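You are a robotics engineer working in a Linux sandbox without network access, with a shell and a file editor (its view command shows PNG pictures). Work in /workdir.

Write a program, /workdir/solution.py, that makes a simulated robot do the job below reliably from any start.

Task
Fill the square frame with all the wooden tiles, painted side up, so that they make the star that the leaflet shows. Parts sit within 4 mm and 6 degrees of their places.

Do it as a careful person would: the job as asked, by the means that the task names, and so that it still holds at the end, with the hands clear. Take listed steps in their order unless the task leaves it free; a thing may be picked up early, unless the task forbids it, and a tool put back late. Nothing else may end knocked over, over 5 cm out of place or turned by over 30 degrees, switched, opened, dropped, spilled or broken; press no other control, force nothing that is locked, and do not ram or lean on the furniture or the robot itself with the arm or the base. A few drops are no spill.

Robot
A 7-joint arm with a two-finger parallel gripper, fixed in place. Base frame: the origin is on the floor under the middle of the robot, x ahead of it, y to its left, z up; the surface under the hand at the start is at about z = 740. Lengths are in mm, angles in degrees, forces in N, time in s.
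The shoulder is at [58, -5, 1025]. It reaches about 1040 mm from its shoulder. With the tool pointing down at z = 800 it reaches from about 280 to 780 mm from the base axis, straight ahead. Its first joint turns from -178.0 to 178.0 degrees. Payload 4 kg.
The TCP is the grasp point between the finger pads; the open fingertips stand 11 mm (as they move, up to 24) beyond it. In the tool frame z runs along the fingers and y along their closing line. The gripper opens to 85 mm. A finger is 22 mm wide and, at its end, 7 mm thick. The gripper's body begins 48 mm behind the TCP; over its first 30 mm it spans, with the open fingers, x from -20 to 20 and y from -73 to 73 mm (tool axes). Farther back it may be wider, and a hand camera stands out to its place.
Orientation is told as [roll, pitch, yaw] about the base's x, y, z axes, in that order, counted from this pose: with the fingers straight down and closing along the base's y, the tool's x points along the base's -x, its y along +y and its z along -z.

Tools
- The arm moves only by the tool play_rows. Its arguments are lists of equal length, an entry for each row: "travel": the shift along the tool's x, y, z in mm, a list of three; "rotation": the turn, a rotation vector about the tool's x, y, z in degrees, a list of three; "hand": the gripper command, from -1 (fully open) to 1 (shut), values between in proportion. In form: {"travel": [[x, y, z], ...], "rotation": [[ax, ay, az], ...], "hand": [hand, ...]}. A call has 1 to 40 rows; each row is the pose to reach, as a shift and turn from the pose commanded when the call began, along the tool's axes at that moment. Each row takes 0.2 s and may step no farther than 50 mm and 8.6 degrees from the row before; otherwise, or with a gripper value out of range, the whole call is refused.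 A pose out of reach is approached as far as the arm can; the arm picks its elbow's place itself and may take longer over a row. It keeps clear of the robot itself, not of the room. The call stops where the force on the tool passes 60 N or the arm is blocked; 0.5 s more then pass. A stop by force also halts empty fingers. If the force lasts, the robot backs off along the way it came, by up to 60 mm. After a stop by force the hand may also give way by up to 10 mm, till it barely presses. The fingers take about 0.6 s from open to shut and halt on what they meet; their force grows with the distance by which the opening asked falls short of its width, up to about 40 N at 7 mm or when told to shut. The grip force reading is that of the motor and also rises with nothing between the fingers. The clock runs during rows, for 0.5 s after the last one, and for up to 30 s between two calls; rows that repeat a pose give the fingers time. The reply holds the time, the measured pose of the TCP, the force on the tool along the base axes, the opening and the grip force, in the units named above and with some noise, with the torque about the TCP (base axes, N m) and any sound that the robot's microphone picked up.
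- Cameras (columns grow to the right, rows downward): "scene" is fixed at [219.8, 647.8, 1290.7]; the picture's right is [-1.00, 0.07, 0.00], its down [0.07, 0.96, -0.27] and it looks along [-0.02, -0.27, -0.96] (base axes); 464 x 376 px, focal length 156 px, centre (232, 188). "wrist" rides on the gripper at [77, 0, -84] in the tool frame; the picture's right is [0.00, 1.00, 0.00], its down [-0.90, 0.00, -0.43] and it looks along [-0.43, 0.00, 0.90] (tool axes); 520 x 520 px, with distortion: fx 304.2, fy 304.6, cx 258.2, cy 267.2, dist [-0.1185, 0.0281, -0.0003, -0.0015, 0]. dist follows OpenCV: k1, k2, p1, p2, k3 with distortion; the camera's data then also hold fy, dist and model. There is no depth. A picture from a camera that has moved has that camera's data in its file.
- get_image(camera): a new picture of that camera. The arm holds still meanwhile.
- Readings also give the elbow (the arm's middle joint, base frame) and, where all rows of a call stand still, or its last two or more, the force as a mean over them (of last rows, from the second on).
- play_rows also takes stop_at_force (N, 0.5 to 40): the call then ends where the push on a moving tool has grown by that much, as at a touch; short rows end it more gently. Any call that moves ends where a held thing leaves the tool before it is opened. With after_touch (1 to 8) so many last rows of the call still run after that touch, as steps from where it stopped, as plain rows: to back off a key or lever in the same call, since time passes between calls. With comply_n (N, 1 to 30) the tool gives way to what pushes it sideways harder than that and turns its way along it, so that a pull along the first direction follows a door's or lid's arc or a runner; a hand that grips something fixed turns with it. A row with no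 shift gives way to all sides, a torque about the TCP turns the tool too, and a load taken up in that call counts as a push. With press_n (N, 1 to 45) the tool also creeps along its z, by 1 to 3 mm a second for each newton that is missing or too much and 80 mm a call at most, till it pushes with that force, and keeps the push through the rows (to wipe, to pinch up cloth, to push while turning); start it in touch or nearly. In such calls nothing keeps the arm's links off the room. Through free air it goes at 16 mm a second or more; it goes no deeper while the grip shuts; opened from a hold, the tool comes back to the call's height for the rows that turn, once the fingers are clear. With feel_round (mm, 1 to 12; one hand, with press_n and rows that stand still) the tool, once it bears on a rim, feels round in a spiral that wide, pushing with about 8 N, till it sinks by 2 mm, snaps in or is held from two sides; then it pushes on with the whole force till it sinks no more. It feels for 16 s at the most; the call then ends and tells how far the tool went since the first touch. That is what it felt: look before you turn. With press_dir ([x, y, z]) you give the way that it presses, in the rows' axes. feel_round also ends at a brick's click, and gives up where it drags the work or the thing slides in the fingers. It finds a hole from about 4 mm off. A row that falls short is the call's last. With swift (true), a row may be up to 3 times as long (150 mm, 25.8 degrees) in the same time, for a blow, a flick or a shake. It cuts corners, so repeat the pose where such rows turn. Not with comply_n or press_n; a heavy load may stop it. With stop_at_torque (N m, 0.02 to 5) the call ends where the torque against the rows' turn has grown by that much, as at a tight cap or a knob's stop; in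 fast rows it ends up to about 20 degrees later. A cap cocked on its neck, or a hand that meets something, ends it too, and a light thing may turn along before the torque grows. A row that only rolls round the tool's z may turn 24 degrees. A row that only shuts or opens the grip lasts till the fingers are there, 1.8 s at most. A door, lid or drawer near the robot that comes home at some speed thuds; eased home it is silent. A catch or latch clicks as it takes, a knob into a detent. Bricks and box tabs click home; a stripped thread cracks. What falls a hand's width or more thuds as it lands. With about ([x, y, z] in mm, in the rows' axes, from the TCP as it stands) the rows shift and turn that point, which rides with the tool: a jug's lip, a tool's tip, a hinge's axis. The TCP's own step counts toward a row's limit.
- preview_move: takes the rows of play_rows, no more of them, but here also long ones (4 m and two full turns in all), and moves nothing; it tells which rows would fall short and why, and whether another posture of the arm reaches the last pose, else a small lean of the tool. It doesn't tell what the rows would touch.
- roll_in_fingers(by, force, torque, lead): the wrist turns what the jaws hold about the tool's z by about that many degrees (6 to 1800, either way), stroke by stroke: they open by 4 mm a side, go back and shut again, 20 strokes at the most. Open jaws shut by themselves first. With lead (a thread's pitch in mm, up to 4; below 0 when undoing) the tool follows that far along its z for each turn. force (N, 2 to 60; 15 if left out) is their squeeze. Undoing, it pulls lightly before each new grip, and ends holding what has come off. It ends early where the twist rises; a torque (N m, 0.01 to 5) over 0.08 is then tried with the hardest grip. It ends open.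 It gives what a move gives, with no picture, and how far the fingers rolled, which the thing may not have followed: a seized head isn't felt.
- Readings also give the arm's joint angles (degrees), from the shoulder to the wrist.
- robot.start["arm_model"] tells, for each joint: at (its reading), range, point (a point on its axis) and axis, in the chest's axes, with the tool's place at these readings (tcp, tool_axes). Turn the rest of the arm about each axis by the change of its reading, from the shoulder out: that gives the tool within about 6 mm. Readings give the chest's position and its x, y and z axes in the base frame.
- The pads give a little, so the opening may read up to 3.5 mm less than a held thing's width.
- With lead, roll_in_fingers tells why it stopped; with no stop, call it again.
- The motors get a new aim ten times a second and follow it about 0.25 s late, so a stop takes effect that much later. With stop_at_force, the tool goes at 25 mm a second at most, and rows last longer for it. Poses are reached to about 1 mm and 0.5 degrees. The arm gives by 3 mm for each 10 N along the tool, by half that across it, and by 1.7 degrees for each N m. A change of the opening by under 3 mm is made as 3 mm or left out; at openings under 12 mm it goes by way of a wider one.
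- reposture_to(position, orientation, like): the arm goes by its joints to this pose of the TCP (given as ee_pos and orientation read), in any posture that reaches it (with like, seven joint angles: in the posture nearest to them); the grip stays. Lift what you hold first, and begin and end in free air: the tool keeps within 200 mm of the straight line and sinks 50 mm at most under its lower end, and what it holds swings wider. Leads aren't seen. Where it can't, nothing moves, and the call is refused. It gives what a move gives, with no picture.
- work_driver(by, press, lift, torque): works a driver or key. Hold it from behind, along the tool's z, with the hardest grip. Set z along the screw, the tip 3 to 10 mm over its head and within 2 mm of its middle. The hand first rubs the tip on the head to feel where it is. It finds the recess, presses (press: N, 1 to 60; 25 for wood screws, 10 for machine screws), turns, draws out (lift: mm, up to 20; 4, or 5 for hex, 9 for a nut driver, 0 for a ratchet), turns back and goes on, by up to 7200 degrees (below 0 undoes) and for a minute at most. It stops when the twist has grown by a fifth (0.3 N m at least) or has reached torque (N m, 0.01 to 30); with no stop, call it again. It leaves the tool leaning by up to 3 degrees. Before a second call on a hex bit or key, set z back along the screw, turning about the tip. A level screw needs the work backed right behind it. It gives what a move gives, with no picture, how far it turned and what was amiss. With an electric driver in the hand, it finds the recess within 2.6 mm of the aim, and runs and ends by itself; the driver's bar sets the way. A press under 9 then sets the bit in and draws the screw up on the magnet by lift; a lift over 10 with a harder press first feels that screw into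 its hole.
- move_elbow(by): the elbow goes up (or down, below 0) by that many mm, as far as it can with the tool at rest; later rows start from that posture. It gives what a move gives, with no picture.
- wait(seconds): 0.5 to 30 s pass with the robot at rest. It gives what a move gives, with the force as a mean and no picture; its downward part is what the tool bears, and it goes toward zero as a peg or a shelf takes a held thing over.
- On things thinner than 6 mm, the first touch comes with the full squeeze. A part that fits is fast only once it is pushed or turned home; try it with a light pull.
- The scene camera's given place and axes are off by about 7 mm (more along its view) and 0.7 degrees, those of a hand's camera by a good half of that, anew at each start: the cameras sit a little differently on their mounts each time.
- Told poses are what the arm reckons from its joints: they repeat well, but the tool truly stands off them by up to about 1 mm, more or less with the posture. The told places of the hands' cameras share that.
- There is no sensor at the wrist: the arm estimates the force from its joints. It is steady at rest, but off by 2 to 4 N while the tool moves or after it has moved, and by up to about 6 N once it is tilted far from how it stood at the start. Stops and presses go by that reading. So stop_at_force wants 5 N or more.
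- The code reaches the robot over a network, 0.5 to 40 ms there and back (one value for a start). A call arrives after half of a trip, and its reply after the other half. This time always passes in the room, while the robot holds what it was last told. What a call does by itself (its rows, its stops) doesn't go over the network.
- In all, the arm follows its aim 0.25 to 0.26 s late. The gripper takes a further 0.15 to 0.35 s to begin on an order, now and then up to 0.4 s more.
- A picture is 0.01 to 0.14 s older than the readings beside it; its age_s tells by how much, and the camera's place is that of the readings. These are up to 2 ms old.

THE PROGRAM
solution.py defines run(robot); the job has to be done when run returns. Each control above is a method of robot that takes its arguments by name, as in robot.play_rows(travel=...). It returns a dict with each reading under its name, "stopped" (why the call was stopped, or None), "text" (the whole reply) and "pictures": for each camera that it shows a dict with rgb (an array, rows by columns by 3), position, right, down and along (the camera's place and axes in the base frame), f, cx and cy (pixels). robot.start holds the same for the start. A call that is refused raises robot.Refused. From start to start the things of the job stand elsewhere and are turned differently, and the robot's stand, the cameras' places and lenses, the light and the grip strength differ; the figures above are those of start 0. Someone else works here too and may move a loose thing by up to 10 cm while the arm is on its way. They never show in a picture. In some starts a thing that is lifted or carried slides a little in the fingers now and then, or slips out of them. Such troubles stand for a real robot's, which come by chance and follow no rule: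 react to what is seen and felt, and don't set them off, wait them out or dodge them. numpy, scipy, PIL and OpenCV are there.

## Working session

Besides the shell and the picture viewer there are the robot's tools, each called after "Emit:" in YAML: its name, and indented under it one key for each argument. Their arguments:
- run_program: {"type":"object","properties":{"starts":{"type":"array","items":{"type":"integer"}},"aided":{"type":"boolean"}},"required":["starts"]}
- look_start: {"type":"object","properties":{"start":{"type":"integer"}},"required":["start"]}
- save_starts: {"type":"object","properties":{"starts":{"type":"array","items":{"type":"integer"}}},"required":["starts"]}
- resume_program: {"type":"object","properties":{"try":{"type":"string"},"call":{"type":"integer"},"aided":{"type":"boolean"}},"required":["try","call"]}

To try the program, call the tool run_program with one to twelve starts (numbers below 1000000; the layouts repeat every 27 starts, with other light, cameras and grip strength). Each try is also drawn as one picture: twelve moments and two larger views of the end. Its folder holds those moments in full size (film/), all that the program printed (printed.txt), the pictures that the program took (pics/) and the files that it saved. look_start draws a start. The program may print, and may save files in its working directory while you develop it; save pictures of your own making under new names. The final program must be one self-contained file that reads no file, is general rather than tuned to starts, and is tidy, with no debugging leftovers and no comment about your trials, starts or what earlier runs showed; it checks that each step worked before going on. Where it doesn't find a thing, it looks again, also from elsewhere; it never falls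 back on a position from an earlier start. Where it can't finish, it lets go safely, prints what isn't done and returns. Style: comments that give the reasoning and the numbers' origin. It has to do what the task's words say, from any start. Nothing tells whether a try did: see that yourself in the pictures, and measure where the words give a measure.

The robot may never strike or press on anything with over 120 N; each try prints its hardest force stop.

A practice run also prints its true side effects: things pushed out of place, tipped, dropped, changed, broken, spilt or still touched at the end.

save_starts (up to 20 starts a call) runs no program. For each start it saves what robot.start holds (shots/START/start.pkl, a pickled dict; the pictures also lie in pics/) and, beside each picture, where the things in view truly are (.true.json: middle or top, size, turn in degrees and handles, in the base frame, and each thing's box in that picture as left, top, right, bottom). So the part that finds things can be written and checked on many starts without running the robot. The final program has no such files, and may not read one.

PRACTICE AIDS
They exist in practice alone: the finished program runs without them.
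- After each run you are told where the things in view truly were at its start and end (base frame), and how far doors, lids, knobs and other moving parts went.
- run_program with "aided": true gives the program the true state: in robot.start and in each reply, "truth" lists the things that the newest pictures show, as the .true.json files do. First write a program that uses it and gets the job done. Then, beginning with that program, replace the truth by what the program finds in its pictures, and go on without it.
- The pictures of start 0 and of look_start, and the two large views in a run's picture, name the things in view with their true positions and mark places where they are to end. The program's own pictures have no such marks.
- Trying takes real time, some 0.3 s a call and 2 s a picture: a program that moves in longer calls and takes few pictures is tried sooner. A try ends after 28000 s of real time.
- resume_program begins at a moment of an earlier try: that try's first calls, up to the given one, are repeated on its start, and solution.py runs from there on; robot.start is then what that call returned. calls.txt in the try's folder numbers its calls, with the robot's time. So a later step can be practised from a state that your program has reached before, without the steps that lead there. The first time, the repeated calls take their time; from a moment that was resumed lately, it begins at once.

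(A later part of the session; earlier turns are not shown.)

Emit:
run_program:
  starts: [16]
  aided: true

```text
start 16: the program ran to its end; ended at 33 s after 32 calls; force stops 0; side effects: none; picture: runs/004_start16/film.png
truly, at the start (base frame, mm): square tile frame middle [387.0, 430.0, 748.0], turned -45.0 degrees; square tile middle [21.0, 646.0, 764.0], turned 128.0 degrees; square tile middle [305.0, 576.0, 764.0], turned 154.0 degrees; square tile middle [608.0, 32.0, 756.0], turned -43.0 degrees; square tile middle [509.0, 338.0, 764.0], turned -14.0 degrees; triangle tile middle [216.0, 396.0, 748.0], turned -89.0 degrees; triangle tile middle [215.0, 699.0, 764.0], turned -137.0 degrees; triangle tile middle [539.0, 189.0, 764.0], turned 43.0 degrees; triangle tile middle [692.0, 208.0, 761.0], turned -13.0 degrees; diamond tile middle [125.0, 504.0, 766.0], turned 159.0 degrees; diamond tile middle [134.0, 764.0, 766.0], turned 170.0 degrees; diamond tile middle [427.0, 208.0, 766.0], turned -50.0 degrees; diamond tile middle [607.0, 127.0, 766.0], turned -49.0 degrees; diamond tile middle [96.0, 665.0, 769.0], turned -49.0 degrees; diamond tile middle [226.0, 535.0, 769.0], turned -49.0 degrees; diamond tile middle [491.0, 142.0, 769.0], turned -42.0 degrees
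truly, at the end (base frame, mm): square tile frame middle [387.0, 430.0, 748.0], turned -45.0 degrees; square tile middle [21.0, 646.0, 764.0], turned 128.0 degrees; square tile middle [305.0, 576.0, 764.0], turned 154.0 degrees; square tile middle [608.0, 32.0, 756.0], turned -43.0 degrees; square tile middle [509.0, 338.0, 764.0], turned -14.0 degrees; triangle tile middle [216.0, 396.0, 748.0], turned -89.0 degrees; triangle tile middle [215.0, 699.0, 764.0], turned -137.0 degrees; triangle tile middle [539.0, 189.0, 764.0], turned 43.0 degrees; triangle tile middle [692.0, 208.0, 761.0], turned -13.0 degrees; diamond tile middle [125.0, 504.0, 766.0], turned 159.0 degrees; diamond tile middle [134.0, 764.0, 766.0], turned 170.0 degrees; diamond tile middle [427.0, 208.0, 766.0], turned -50.0 degrees; diamond tile middle [607.0, 127.0, 766.0], turned -49.0 degrees; diamond tile middle [96.0, 665.0, 769.0], turned -49.0 degrees; diamond tile middle [226.0, 535.0, 769.0], turned -49.0 degrees; diamond tile middle [491.0, 142.0, 769.0], turned -42.0 degrees
 [387.0, 430.0, 748.0], 'size': [204.0, 204.0, 16.0], 'yaw': -45.0, 'tilt': 0, 'foot_top_z': [740.0, 755.0]}, {'name': 'square tile', 'centre': [21.0, 646.0, 764.0], 'size': [46.0, 46.0, 16.0], 'yaw': 128.0, 'tilt': 0, 'foot_top_z': [756.0, 772.0]}, {'name': 'square tile', 'centre': [305.0, 576.0, 764.0], 'size': [46.0, 46.0, 16.0], 'yaw': 154.0, 'tilt': 0, 'foot_top_z': [756.0, 772.0]}, {'name': 'square tile', 'centre': [608.0, 32.0, 756.0], 'size': [46.0, 46.0, 16.0], 'yaw': -43.0, 'tilt': 24, 'foot_top_z': [740.0, 773.0]}, {'name': 'square tile', 'centre': [509.0, 338.0, 764.0], 'size': [46.0, 46.0, 16.0], 'yaw': -14.0, 'tilt': 0, 'foot_top_z': [756.0, 772.0]}, {'name': 'triangle tile', 'centre': [216.0, 396.0,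 748.0], 'size': [33.0, 65.0, 16.0], 'yaw': -89.0, 'tilt': 180, 'foot_top_z': [740.0, 756.0]}, {'name': 'triangle tile', 'centre': [215.0, 699.0, 764.0], 'size': [33.0, 65.0, 16.0], 'yaw': -137.0, 'tilt': 0, 'foot_top_z': [756.0, 772.0]}, {'name': 'triangle tile', 'centre': [539.0, 189.0, 764.0], 'size': [33.0, 65.0, 16.0], 'yaw': 43.0, 'tilt': 0, 'foot_top_z': [756.0, 772.0]}, {'name': 'triangle tile', 'centre': [692.0, 208.0, 761.0], 'size': [33.0, 65.0, 16.0], 'yaw': -13.0, 'tilt': 25, 'foot_top_z': [739.0, 784.0]}, {'name': 'diamond tile', 'centre': [125.0, 504.0, 766.0], 'size': [79.0, 33.0, 21.0], 'yaw': 159.0, 'tilt': 0, 'foot_top_z': [756.0, 777.0]}, {'name': 'diamond tile', 'centre': [134.0, 764.0, 766.0], 'size': [79.0, 33.0, 21.0], 'yaw': 170.0, 'tilt': 0, 'foot_top_z': [756.0, 777.0]}, {'name': 'diamond tile', 'centre': [427.0, 208.0, 766.0], 'size': [79.0, 33.0, 21.0], 'yaw': -50.0, 'tilt': 0, 'foot_top_z': [756.0, 777.0]}, {'name': 'diamond tile', 'centre': [607.0, 127.0, 766.0], 'size': [79.0, 33.0, 21.0], 'yaw': -49.0, 'tilt': 0, 'foot_top_z': [756.0, 777.0]}, {'name': 'diamond tile', 'centre': [96.0, 665.0, 769.0], 'size': [79.0, 33.0, 27.0], 'yaw': -49.0, 'tilt': 0, 'foot_top_z': [756.0, 783.0]}, {'name': 'diamond tile', 'centre': [226.0, 535.0, 769.0], 'size': [79.0, 33.0, 27.0], 'yaw': -49.0, 'tilt': 0, 'foot_top_z': [756.0, 783.0]}, {'name': 'diamond tile', 'centre': [491.0, 142.0, 769.0], 'size': [79.0, 33.0, 27.0], 'yaw': -42.0, 'tilt': 0, 'foot_top_z': [756.0, 783.0]}], 'pictures': {}}
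go [197. 620. 900.] -> [192.1, 615.2, 896.0] [0.1, -1.6, 45.0] [62.9, 55.3, -39.6, 56.0, 33.6, 76.9, 129.1] None [] 29.0
go [577. 240. 900.] -> [572.8, 235.3, 896.0] [0.2, -1.6, 45.0] [-0.6, 51.1, -51.8, 74.2, 39.7, 71.5, 173.4] None [] 33.3
```

```bash
cd /workdir; ls -R runs/004_start16; cut -c1-420 runs/004_start16/printed.txt; cat runs/004_start16/calls.txt | cut -c1-200
```

```text
runs/004_start16:
calls.txt
film
film.png
log.pkl
pics
printed.txt
solution.py

runs/004_start16/film:
00_0s.png
01_7s.png
02_7s.png
03_12s.png
04_12s.png
05_18s.png
06_18s.png
07_23s.png
08_23s.png
09_29s.png
10_29s.png
11_33s.png

runs/004_start16/pics:
000_scene.json
000_scene.png
000_wrist.json
000_wrist.png
002_wrist.json
002_wrist.png
004_wrist.json
004_wrist.png
007_wrist.json
007_wrist.png
009_wrist.json
009_wrist.png
011_wrist.json
011_wrist.png
016_wrist.json
016_wrist.png
020_wrist.json
020_wrist.png
023_wrist.json
023_wrist.png
027_wrist.json
027_wrist.png
030_wrist.json
030_wrist.png
035_wrist.json
035_wrist.png
037_wrist.json
037_wrist.png
dict_keys(['stopped', 'text', 't', 'ee_pos', 'orientation', 'contact_force', 'wrist_torque', 'grip_width', 'grasp_force', 'joint angles', 'elbow', 'chest position', 'chest axes', 'truth', 'pictures', 'arm_model'])
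['Refused', '__class__', '__copy__', '__deepcopy__', '__delattr__', '__dict__', '__dir__', '__doc__', '__eq__', '__firstlineno__', '__format__', '__ge__', '__getattr__', '__getattribute__', '__getstate__', '__gt__', '__hash__', '__init__', '__init_subclass__', '__le__', '__lt__', '__module__', '__ne__', '__new__', '__reduce__', '__reduce_ex__', '__repr__', '__setattr__', '__sizeof__', '__static_attributes__', '__str_
16
[{'name': 'square tile frame', 'centre': [387.0, 430.0, 748.0], 'size': [204.0, 204.0, 16.0], 'yaw': -45.0, 'tilt': 0, 'foot_top_z': [740.0, 755.0]}, {'name': 'square tile', 'centre': [21.0, 646.0, 764.0], 'size': [46.0, 46.0, 16.0], 'yaw': 128.0, 'tilt': 0, 'foot_top_z': [756.0, 772.0]}]
go [ 387.  430. 1000.] -> [386.6, 430.3, 999.4] [0.0, 0.2, 44.8] [30.3, 41.1, -46.4, 67.1, 28.5, 83.0, 152.3] None [] 2.5
t: 2.5
ee_pos: [386.6, 430.3, 999.4]
orientation: [0.0, 0.2, 44.8]
contact_force: [-0.8, -0.6, 1.1]
wrist_torque: [0.09, -0.26, 0.09]
grip_width: 85.0
grasp_force: 0.1
joint angles: [30.3, 41.1, -46.4, 67.1, 28.5, 83.0, 152.3]
elbow: [299.1, 130.8, 1345.0]
joints allow a turn about the tool's z of: [360.0, -30.0]
chest position: [0.0, 0.1, 1024.9]
chest axes: [[1.0, 0.0001, 0.0], [-0.0001, 1.0, 0.0], [0.0, 0.0, 1.0]]
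dict_keys(['stopped', 'text', 'taken', 'truth', 'pictures'])
taken
[{'name': 'square tile frame', 'centre': [387.0, 430.0, 748.0], 'size': [204.0, 204.0, 16.0], 'yaw': -45.0, 'tilt': 0, 'foot_top_z': [740.0, 755.0]}, {'name': 'square tile', 'centre': [21.0, 646.0, 764.0], 'size': [46.0, 46.0, 16.0], 'yaw': 128.0, 'tilt': 0, 'foot_top_z': [756.0, 772.0]}, {'name': 'square tile', 'centre': [305.0, 576.0, 764.0], 'size': [46.0, 46.0, 16.0], 'yaw': 154.0, 'tilt': 0, 'foot_top_z': [756.0
go [417. 460. 900.] -> [416.6, 459.5, 899.7] [0.0, -35.2, 45.1] [46.3, 29.7, -12.3, 110.7, 67.1, 12.9, 107.1] None [] 4.7
go [387. 430. 860.] -> [387.1, 429.7, 859.8] [0.2, -0.1, 45.0] [30.1, 48.6, -42.3, 81.2, 34.2, 63.3, 147.0] None [] 6.7
go [387. 430. 800.] -> [387.1, 430.2, 800.3] [0.1, -0.2, 45.0] [31.2, 53.2, -39.6, 84.1, 37.7, 56.3, 144.3] None [] 7.9
go [437. 480. 830.] -> [433.5, 476.8, 827.5] [0.2, 23.4, 44.8] [48.6, 80.9, -36.5, 8.3, 32.0, 115.5, 170.2] None [] 9.8
go [387. 430. 860.] -> [383.0, 425.9, 856.6] [0.1, -1.6, 44.7] [29.9, 47.2, -41.7, 84.5, 34.8, 59.9, 145.4] None [] 12.0
go [387. 430. 860.] -> [383.0, 425.9, 856.7] [0.1, -1.6, 44.7] [29.8, 47.2, -41.7, 84.5, 34.8, 59.9, 145.4] None [] 13.3
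-0.5 64.0 0.0
go [387. 430. 860.] -> [383.0, 425.9, 856.7] [0.1, -1.6, 44.7] [29.8, 47.2, -41.7, 84.5, 34.8, 59.9, 145.4] None [] 16.1
0 42.3 0.1
go [387. 430. 860.] -> [383.0, 425.9, 856.7] [0.1, -1.6, 44.7] [29.8, 47.2, -41.7, 84.5, 34.8, 59.9, 145.4] None [] 19.0
0.2 34.3 0.0
go [387. 430. 860.] -> [383.0, 425.9, 856.6] [0.1, -1.6, 45.2] [29.8, 47.3, -41.8, 84.5, 34.9, 60.0, 145.9] None [] 21.8
0.5 21.3 0.0
go [387. 430. 860.] -> [383.0, 425.9, 856.7] [0.1, -1.6, 45.2] [29.8, 47.3, -41.8, 84.5, 34.9, 60.0, 145.9] None [] 24.7
1 0.0 32.5
{'stopped': None, 'text': 'would fall short: row 1, 2, 3 (row 1: joint 7 at its end (1 is at the shoulder); short by 0.0 mm and 35.0 degrees; no clear posture reaches the last pose from here; it does with the tool turned by [25.0, 17.0, 1.0] degrees about the base axes)', 'would fall short': 'row 1, 2, 3 (row 1: joint 7 at its end (1 is at the shoulder); short by 0.0 mm and 35.0 degrees; no clear posture reaches the 
{'stopped': None, 'text': 'every row is in reach', 'every row is in reach': '', 'truth': [{'name': 'square tile frame', 'centre': [387.0, 430.0, 748.0], 'size': [204.0, 204.0, 16.0], 'yaw': -45.0, 'tilt': 0, 'foot_top_z': [740.0, 755.0]}, {'name': 'square tile', 'centre': [21.0, 646.0, 764.0], 'size': [46.0, 46.0, 16.0], 'yaw': 128.0, 'tilt': 0, 'foot_top_z': [756.0, 772.0]}, {'name': 'square tile', 'centre': [305.0,
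go [197. 620. 900.] -> [192.1, 615.2, 896.0] [0.1, -1.6, 45.0] [62.9, 55.3, -39.6, 56.0, 33.6, 76.9, 129.1] None [] 29.0
go [577. 240. 900.] -> [572.8, 235.3, 896.0] [0.2, -1.6, 45.0] [-0.6, 51.1, -51.8, 74.2, 39.7, 71.5, 173.4] None [] 33.3
1 2.5 s play_rows
2 2.6 s get_image
3 4.7 s play_rows
4 4.7 s get_image
5 6.7 s play_rows
6 6.7 s get_image
7 7.9 s play_rows
8 7.9 s get_image
9 9.8 s play_rows
10 9.8 s get_image
11 12.0 s play_rows
12 13.3 s play_rows
13 14.8 s wait
14 14.8 s get_image
15 16.1 s play_rows
16 17.6 s wait
17 17.7 s get_image
18 19.0 s play_rows
19 20.5 s wait
20 20.5 s get_image
21 21.8 s play_rows
22 23.4 s wait
23 23.4 s get_image
24 24.7 s play_rows
25 26.2 s wait
26 26.2 s get_image
27 26.2 s preview_move
28 26.2 s preview_move
29 29.0 s play_rows
30 29.0 s get_image
31 33.3 s play_rows
32 33.3 s get_image
```

View /workdir/runs/004_start16/film.png

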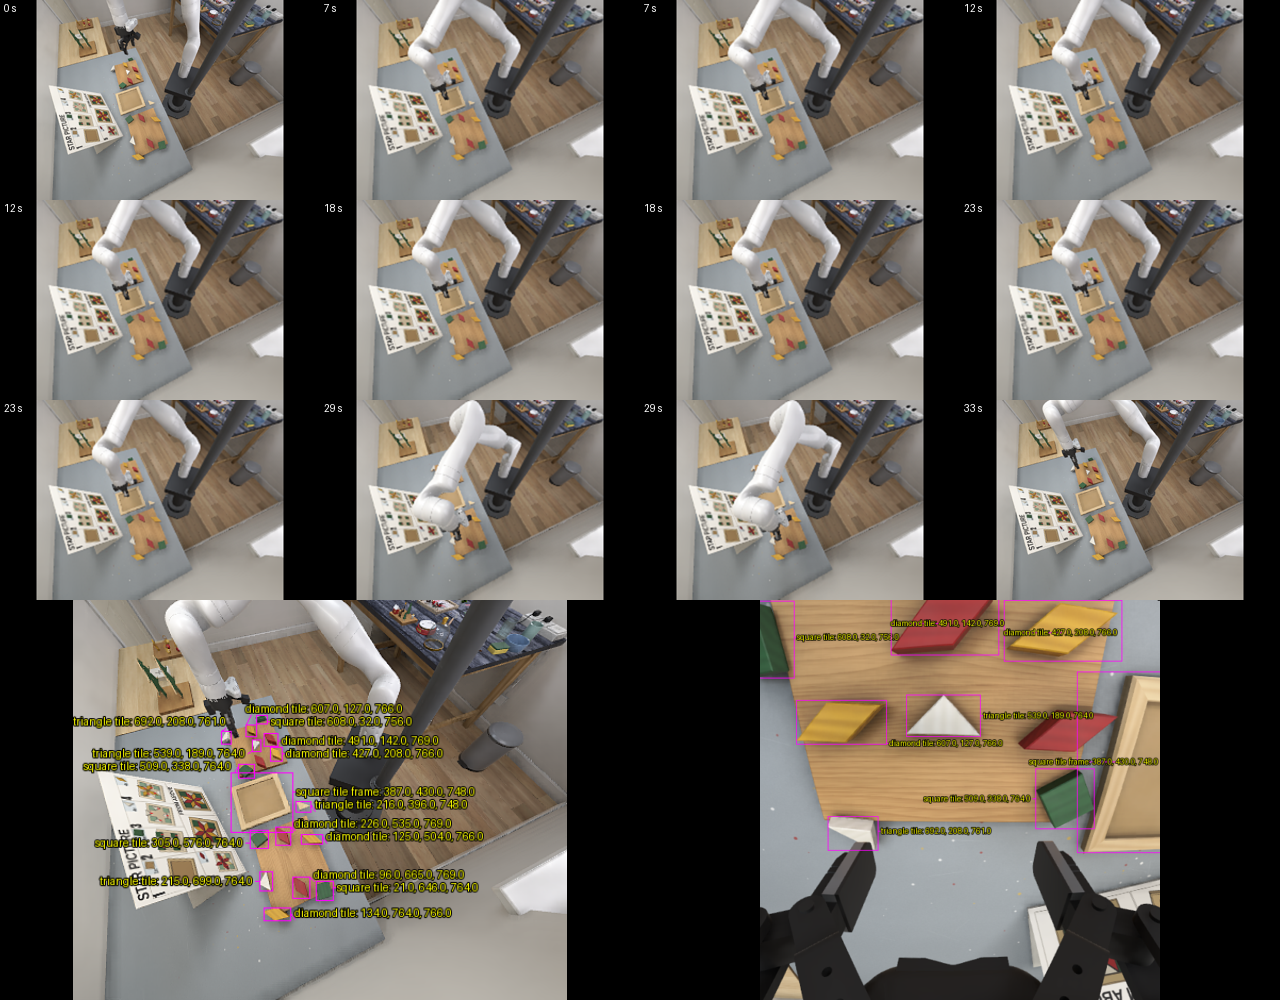

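```bash
cd /workdir; cat > my/tile.py <<'E'
import sys,cv2,numpy as np
# usage: tile.py out cols scale files...
out,cols,sc=sys.argv[1],int(sys.argv[2]),float(sys.argv[3])
ims=[]
for f in sys.argv[4:]:
    im=cv2.imread(f); im=cv2.resize(im,(int(520*sc),int(520*sc)),interpolation=cv2.INTER_CUBIC if sc>1 else cv2.INTER_AREA)
    cv2.putText(im,f.split('/')[-1][:-4],(3,14),0,0.45,(0,255,255),1); ims.append(im)
while len(ims)%cols: ims.append(ims[0]*0)
cv2.imwrite(out,np.vstack([np.hstack(ims[i:i+cols]) for i in range(0,len(ims),cols)]))
E
P=runs/004_start16/pics; python3 my/tile.py my/a.png 2 1.5 $P/004_wrist.png $P/009_wrist.png $P/011_wrist.png $P/035_wrist.png;  python3 my/tile.py my/b.png 3 0.9 $P/002_wrist.png $P/007_wrist.png $P/016_wrist.png $P/020_wrist.png $P/023_wrist.png $P/030_wrist.png
```

```text
(no output)
```

View /workdir/my/a.png

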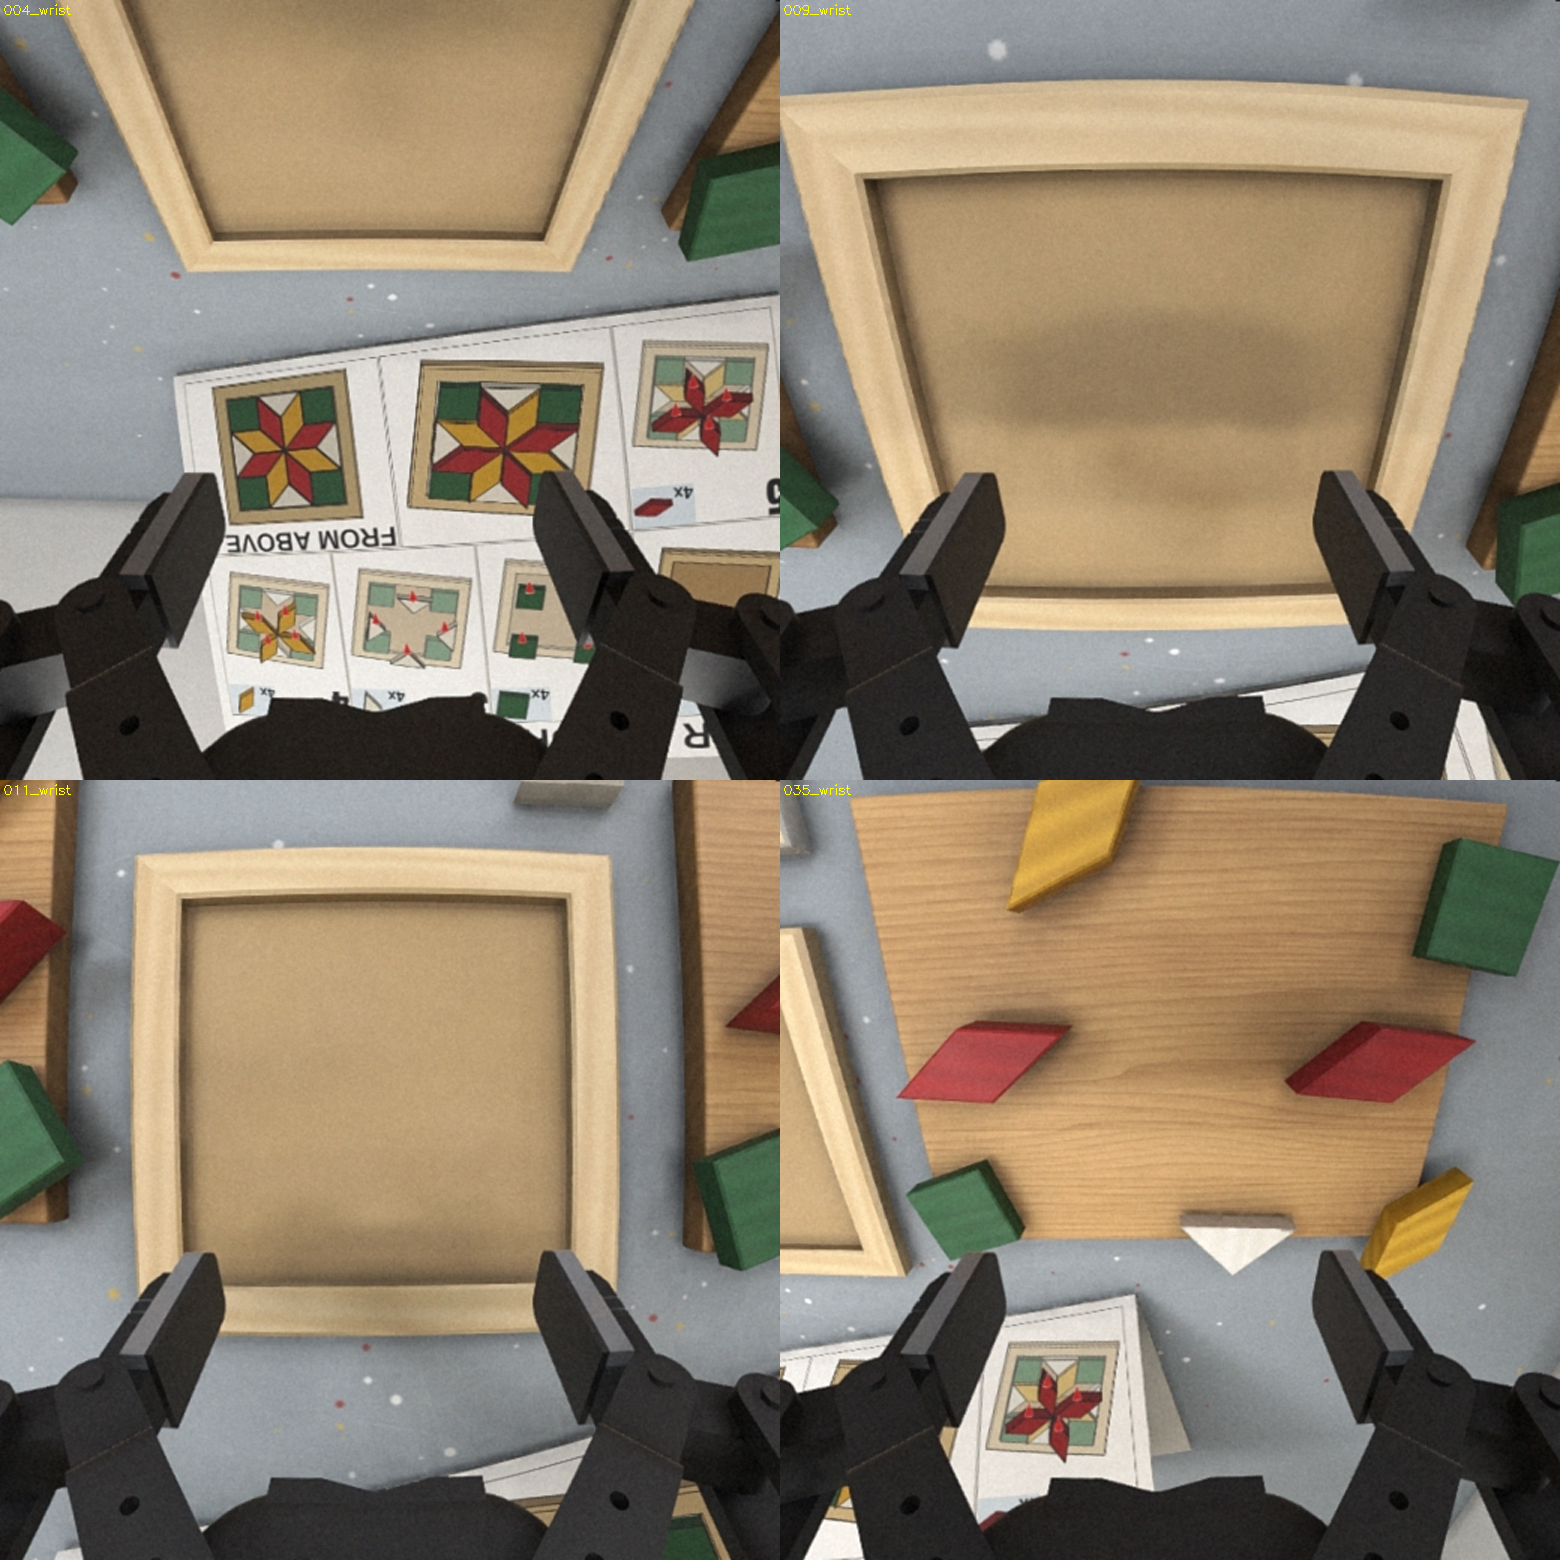

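View /workdir/my/b.png

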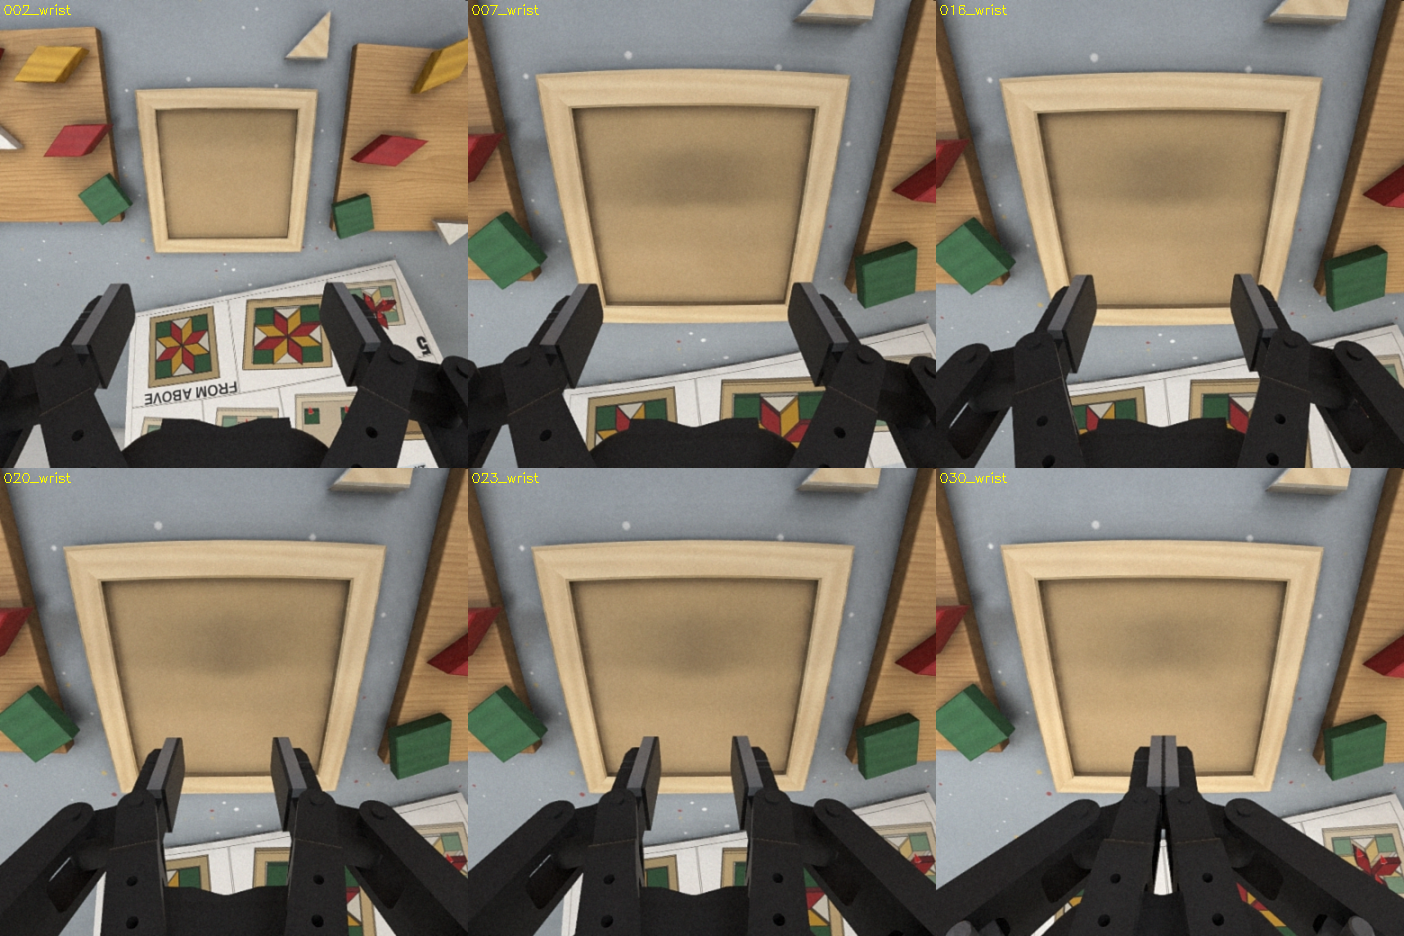

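```bash
cd /workdir; cat > my/leaf.py <<'E'
import pickle,cv2,numpy as np,json
ims=[]
for s in range(27):
    d=pickle.load(open(f'shots/{s}/start.pkl','rb')); p=d['pictures']['scene']
    fr=[t for t in json.load(open(f'shots/{s}/pics/000_scene.true.json'))['things'] if 'frame' in t['name']][0]
    c=np.array(fr['centre']); az=np.arctan2(c[1],c[0]-60)
    a=np.radians(45 if s!=21 else 9); u=np.array([np.cos(a),np.sin(a),0]); v=np.array([np.sin(a),-np.cos(a),0])
    w=u*np.cos(np.radians(55))+np.array([0,0,np.sin(np.radians(55))])
    X,Y=np.meshgrid(np.linspace(-260,260,312),np.linspace(200,-80,168))
    P=c+u*190+X[...,None]*v+Y[...,None]*w-p['position']
    z=P@p['along']; im=cv2.remap(p['rgb'][:,:,::-1].copy(),(P@p['right']/z*p['f']+p['cx']).astype('f4'),(P@p['down']/z*p['f']+p['cy']).astype('f4'),cv2.INTER_CUBIC)
    cv2.putText(im,str(s),(5,15),0,0.5,(255,0,255),2); ims.append(im)
ims.append(ims[0]*0)
cv2.imwrite('my/a.png',np.vstack([np.hstack(ims[i:i+4]) for i in range(0,28,4)]))
E
python3 my/leaf.py
cat > solution.py <<'E'
import numpy as np, pickle, time
from scipy.spatial.transform import Rotation as Rot
R0=np.diag([-1.,1,-1])
def ori(o): return Rot.from_euler('xyz',o,degrees=True).as_matrix()@R0
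OUT=open('out.txt','w')
def P(*a): print(*a,file=OUT,flush=True)
class Arm:
    def __init__(s,robot):
        s.r=robot; s.last=robot.start; s.sync(); s.hand=-1; s.log=[]
    def sync(s): s.p=np.array(s.last['ee_pos']); s.R=ori(s.last['orientation'])
    def go(s,p,R,step=30,astep=6,hold=1,**kw):
        p=np.array(p,float)
        d=s.R.T@(p-s.p); rv=Rot.from_matrix(s.R.T@R).as_rotvec(degrees=True)
        n=int(max(1,np.ceil(np.linalg.norm(d)/step),np.ceil(np.linalg.norm(rv)/astep)))
        k=list(np.arange(1,n+1)/n)+[1]*hold
        s.last=s.r.play_rows(travel=[list(d*a) for a in k],rotation=[list(rv*a) for a in k],hand=[s.hand]*len(k),**kw)
        s.p,s.R=p,R
        e=Rot.from_matrix(ori(s.last['orientation'])@R.T).as_rotvec(degrees=True)
        P('go',p.round(1),'err',(s.last['ee_pos']-p).round(1),e.round(1),s.last['joint angles'],s.last['stopped'],s.last['contact_force'],s.last['t'])
        if s.last['stopped']: s.sync(); P(s.last['text'])
    def pic(s,name,cam='wrist'):
        r=s.r.get_image(camera=cam)
        s.log.append((name,r['pictures'][cam],{k:v for k,v in s.last.items() if k not in('truth','text')},r['truth'])); return r
def run(robot):
    a=Arm(robot)
    fr=[t for t in robot.start['truth'] if 'frame' in t['name']][0]
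    c=np.array(fr['centre']); yaw=45
    a.go([c[0],c[1],1000],ori([0,0,yaw]))
    a.last=robot.move_elbow(by=200); P(a.last['text'])
    a.go(a.p,a.R)
    for dy,z in ((0,900),(60,860),(0,860),(-60,860),(-120,860),(-180,900),(-90,810),(0,810),(70,810)):
        a.go([c[0],c[1],z],ori([0,0,yaw+dy])); a.pic('cal')
    for o in ((20,0),(-20,0),(0,15),(0,-15)):
        a.go([c[0],c[1],860],ori([o[0],o[1],yaw])); a.pic('cal')
    R=ori([0,0,yaw]); p=np.array([c[0],c[1],820.])
    a.go(p,R)
    P('fine')
    for d in ((.2,0,0),(.4,0,0),(.6,0,0),(1,0,0),(.6,0,0),(.2,0,0),(0,.3,0),(0,.6,0),(0,0,0),(0,0,-1),(0,0,-3),(0,0,-8),(0,0,-20),(0,0,-20)):
        a.go(p+d,R)
    for dy in (.1,.2,.4,.6,1,.6,.2,0): a.go(p,ori([0,0,yaw+dy]))
    a.hand=1; a.go(p,R,hold=5)
    for q in ((0,0),(-64,-64),(-100,-100)):
        a.go([c[0]+q[0],c[1]+q[1],790],R)
        a.go([c[0]+q[0],c[1]+q[1],755],R,step=2,stop_at_force=6)
        for i in range(5):
            a.last=robot.wait(seconds=.5); P(a.last['ee_pos'],a.last['contact_force'])
            a.go(a.p+[0,0,.5],R)
        a.go([c[0]+q[0],c[1]+q[1],790],R)
    pickle.dump(a.log,open('log.pkl','wb'))
E
```

```text
(no output)
```

Emit:
run_program:
  starts: [16]
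  aided: true

```text
start 16: the program ran to its end; ended at 110 s after 92 calls; force stops 0; side effects: none; picture: runs/005_start16/film.png
truly, at the start (base frame, mm): square tile frame middle [387.0, 430.0, 748.0], turned -45.0 degrees; square tile middle [21.0, 646.0, 764.0], turned 128.0 degrees; square tile middle [305.0, 576.0, 764.0], turned 154.0 degrees; square tile middle [608.0, 32.0, 756.0], turned -43.0 degrees; square tile middle [509.0, 338.0, 764.0], turned -14.0 degrees; triangle tile middle [216.0, 396.0, 748.0], turned -89.0 degrees; triangle tile middle [215.0, 699.0, 764.0], turned -137.0 degrees; triangle tile middle [539.0, 189.0, 764.0], turned 43.0 degrees; triangle tile middle [692.0, 208.0, 761.0], turned -13.0 degrees; diamond tile middle [125.0, 504.0, 766.0], turned 159.0 degrees; diamond tile middle [134.0, 764.0, 766.0], turned 170.0 degrees; diamond tile middle [427.0, 208.0, 766.0], turned -50.0 degrees; diamond tile middle [607.0, 127.0, 766.0], turned -49.0 degrees; diamond tile middle [96.0, 665.0, 769.0], turned -49.0 degrees; diamond tile middle [226.0, 535.0, 769.0], turned -49.0 degrees; diamond tile middle [491.0, 142.0, 769.0], turned -42.0 degrees
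truly, at the end (base frame, mm): square tile frame middle [388.0, 430.0, 748.0], turned -45.0 degrees; square tile middle [21.0, 646.0, 764.0], turned 128.0 degrees; square tile middle [305.0, 576.0, 764.0], turned 154.0 degrees; square tile middle [509.0, 338.0, 764.0], turned -14.0 degrees; triangle tile middle [216.0, 396.0, 748.0], turned -89.0 degrees; triangle tile middle [215.0, 699.0, 764.0], turned -137.0 degrees; triangle tile middle [539.0, 189.0, 764.0], turned 43.0 degrees; triangle tile middle [692.0, 208.0, 761.0], turned -13.0 degrees; diamond tile middle [125.0, 504.0, 766.0], turned 159.0 degrees; diamond tile middle [134.0, 764.0, 766.0], turned 170.0 degrees; diamond tile middle [607.0, 127.0, 766.0], turned -49.0 degrees; diamond tile middle [96.0, 665.0, 769.0], turned -49.0 degrees; diamond tile middle [226.0, 535.0, 769.0], turned -49.0 degrees; diamond tile middle [469.0, 275.0, 769.0], turned 133.0 degrees; mosaic board middle [543.0, 193.0, 748.0], turned -46.0 degrees; tile board middle [161.0, 600.0, 748.0], turned -45.0 degrees
```

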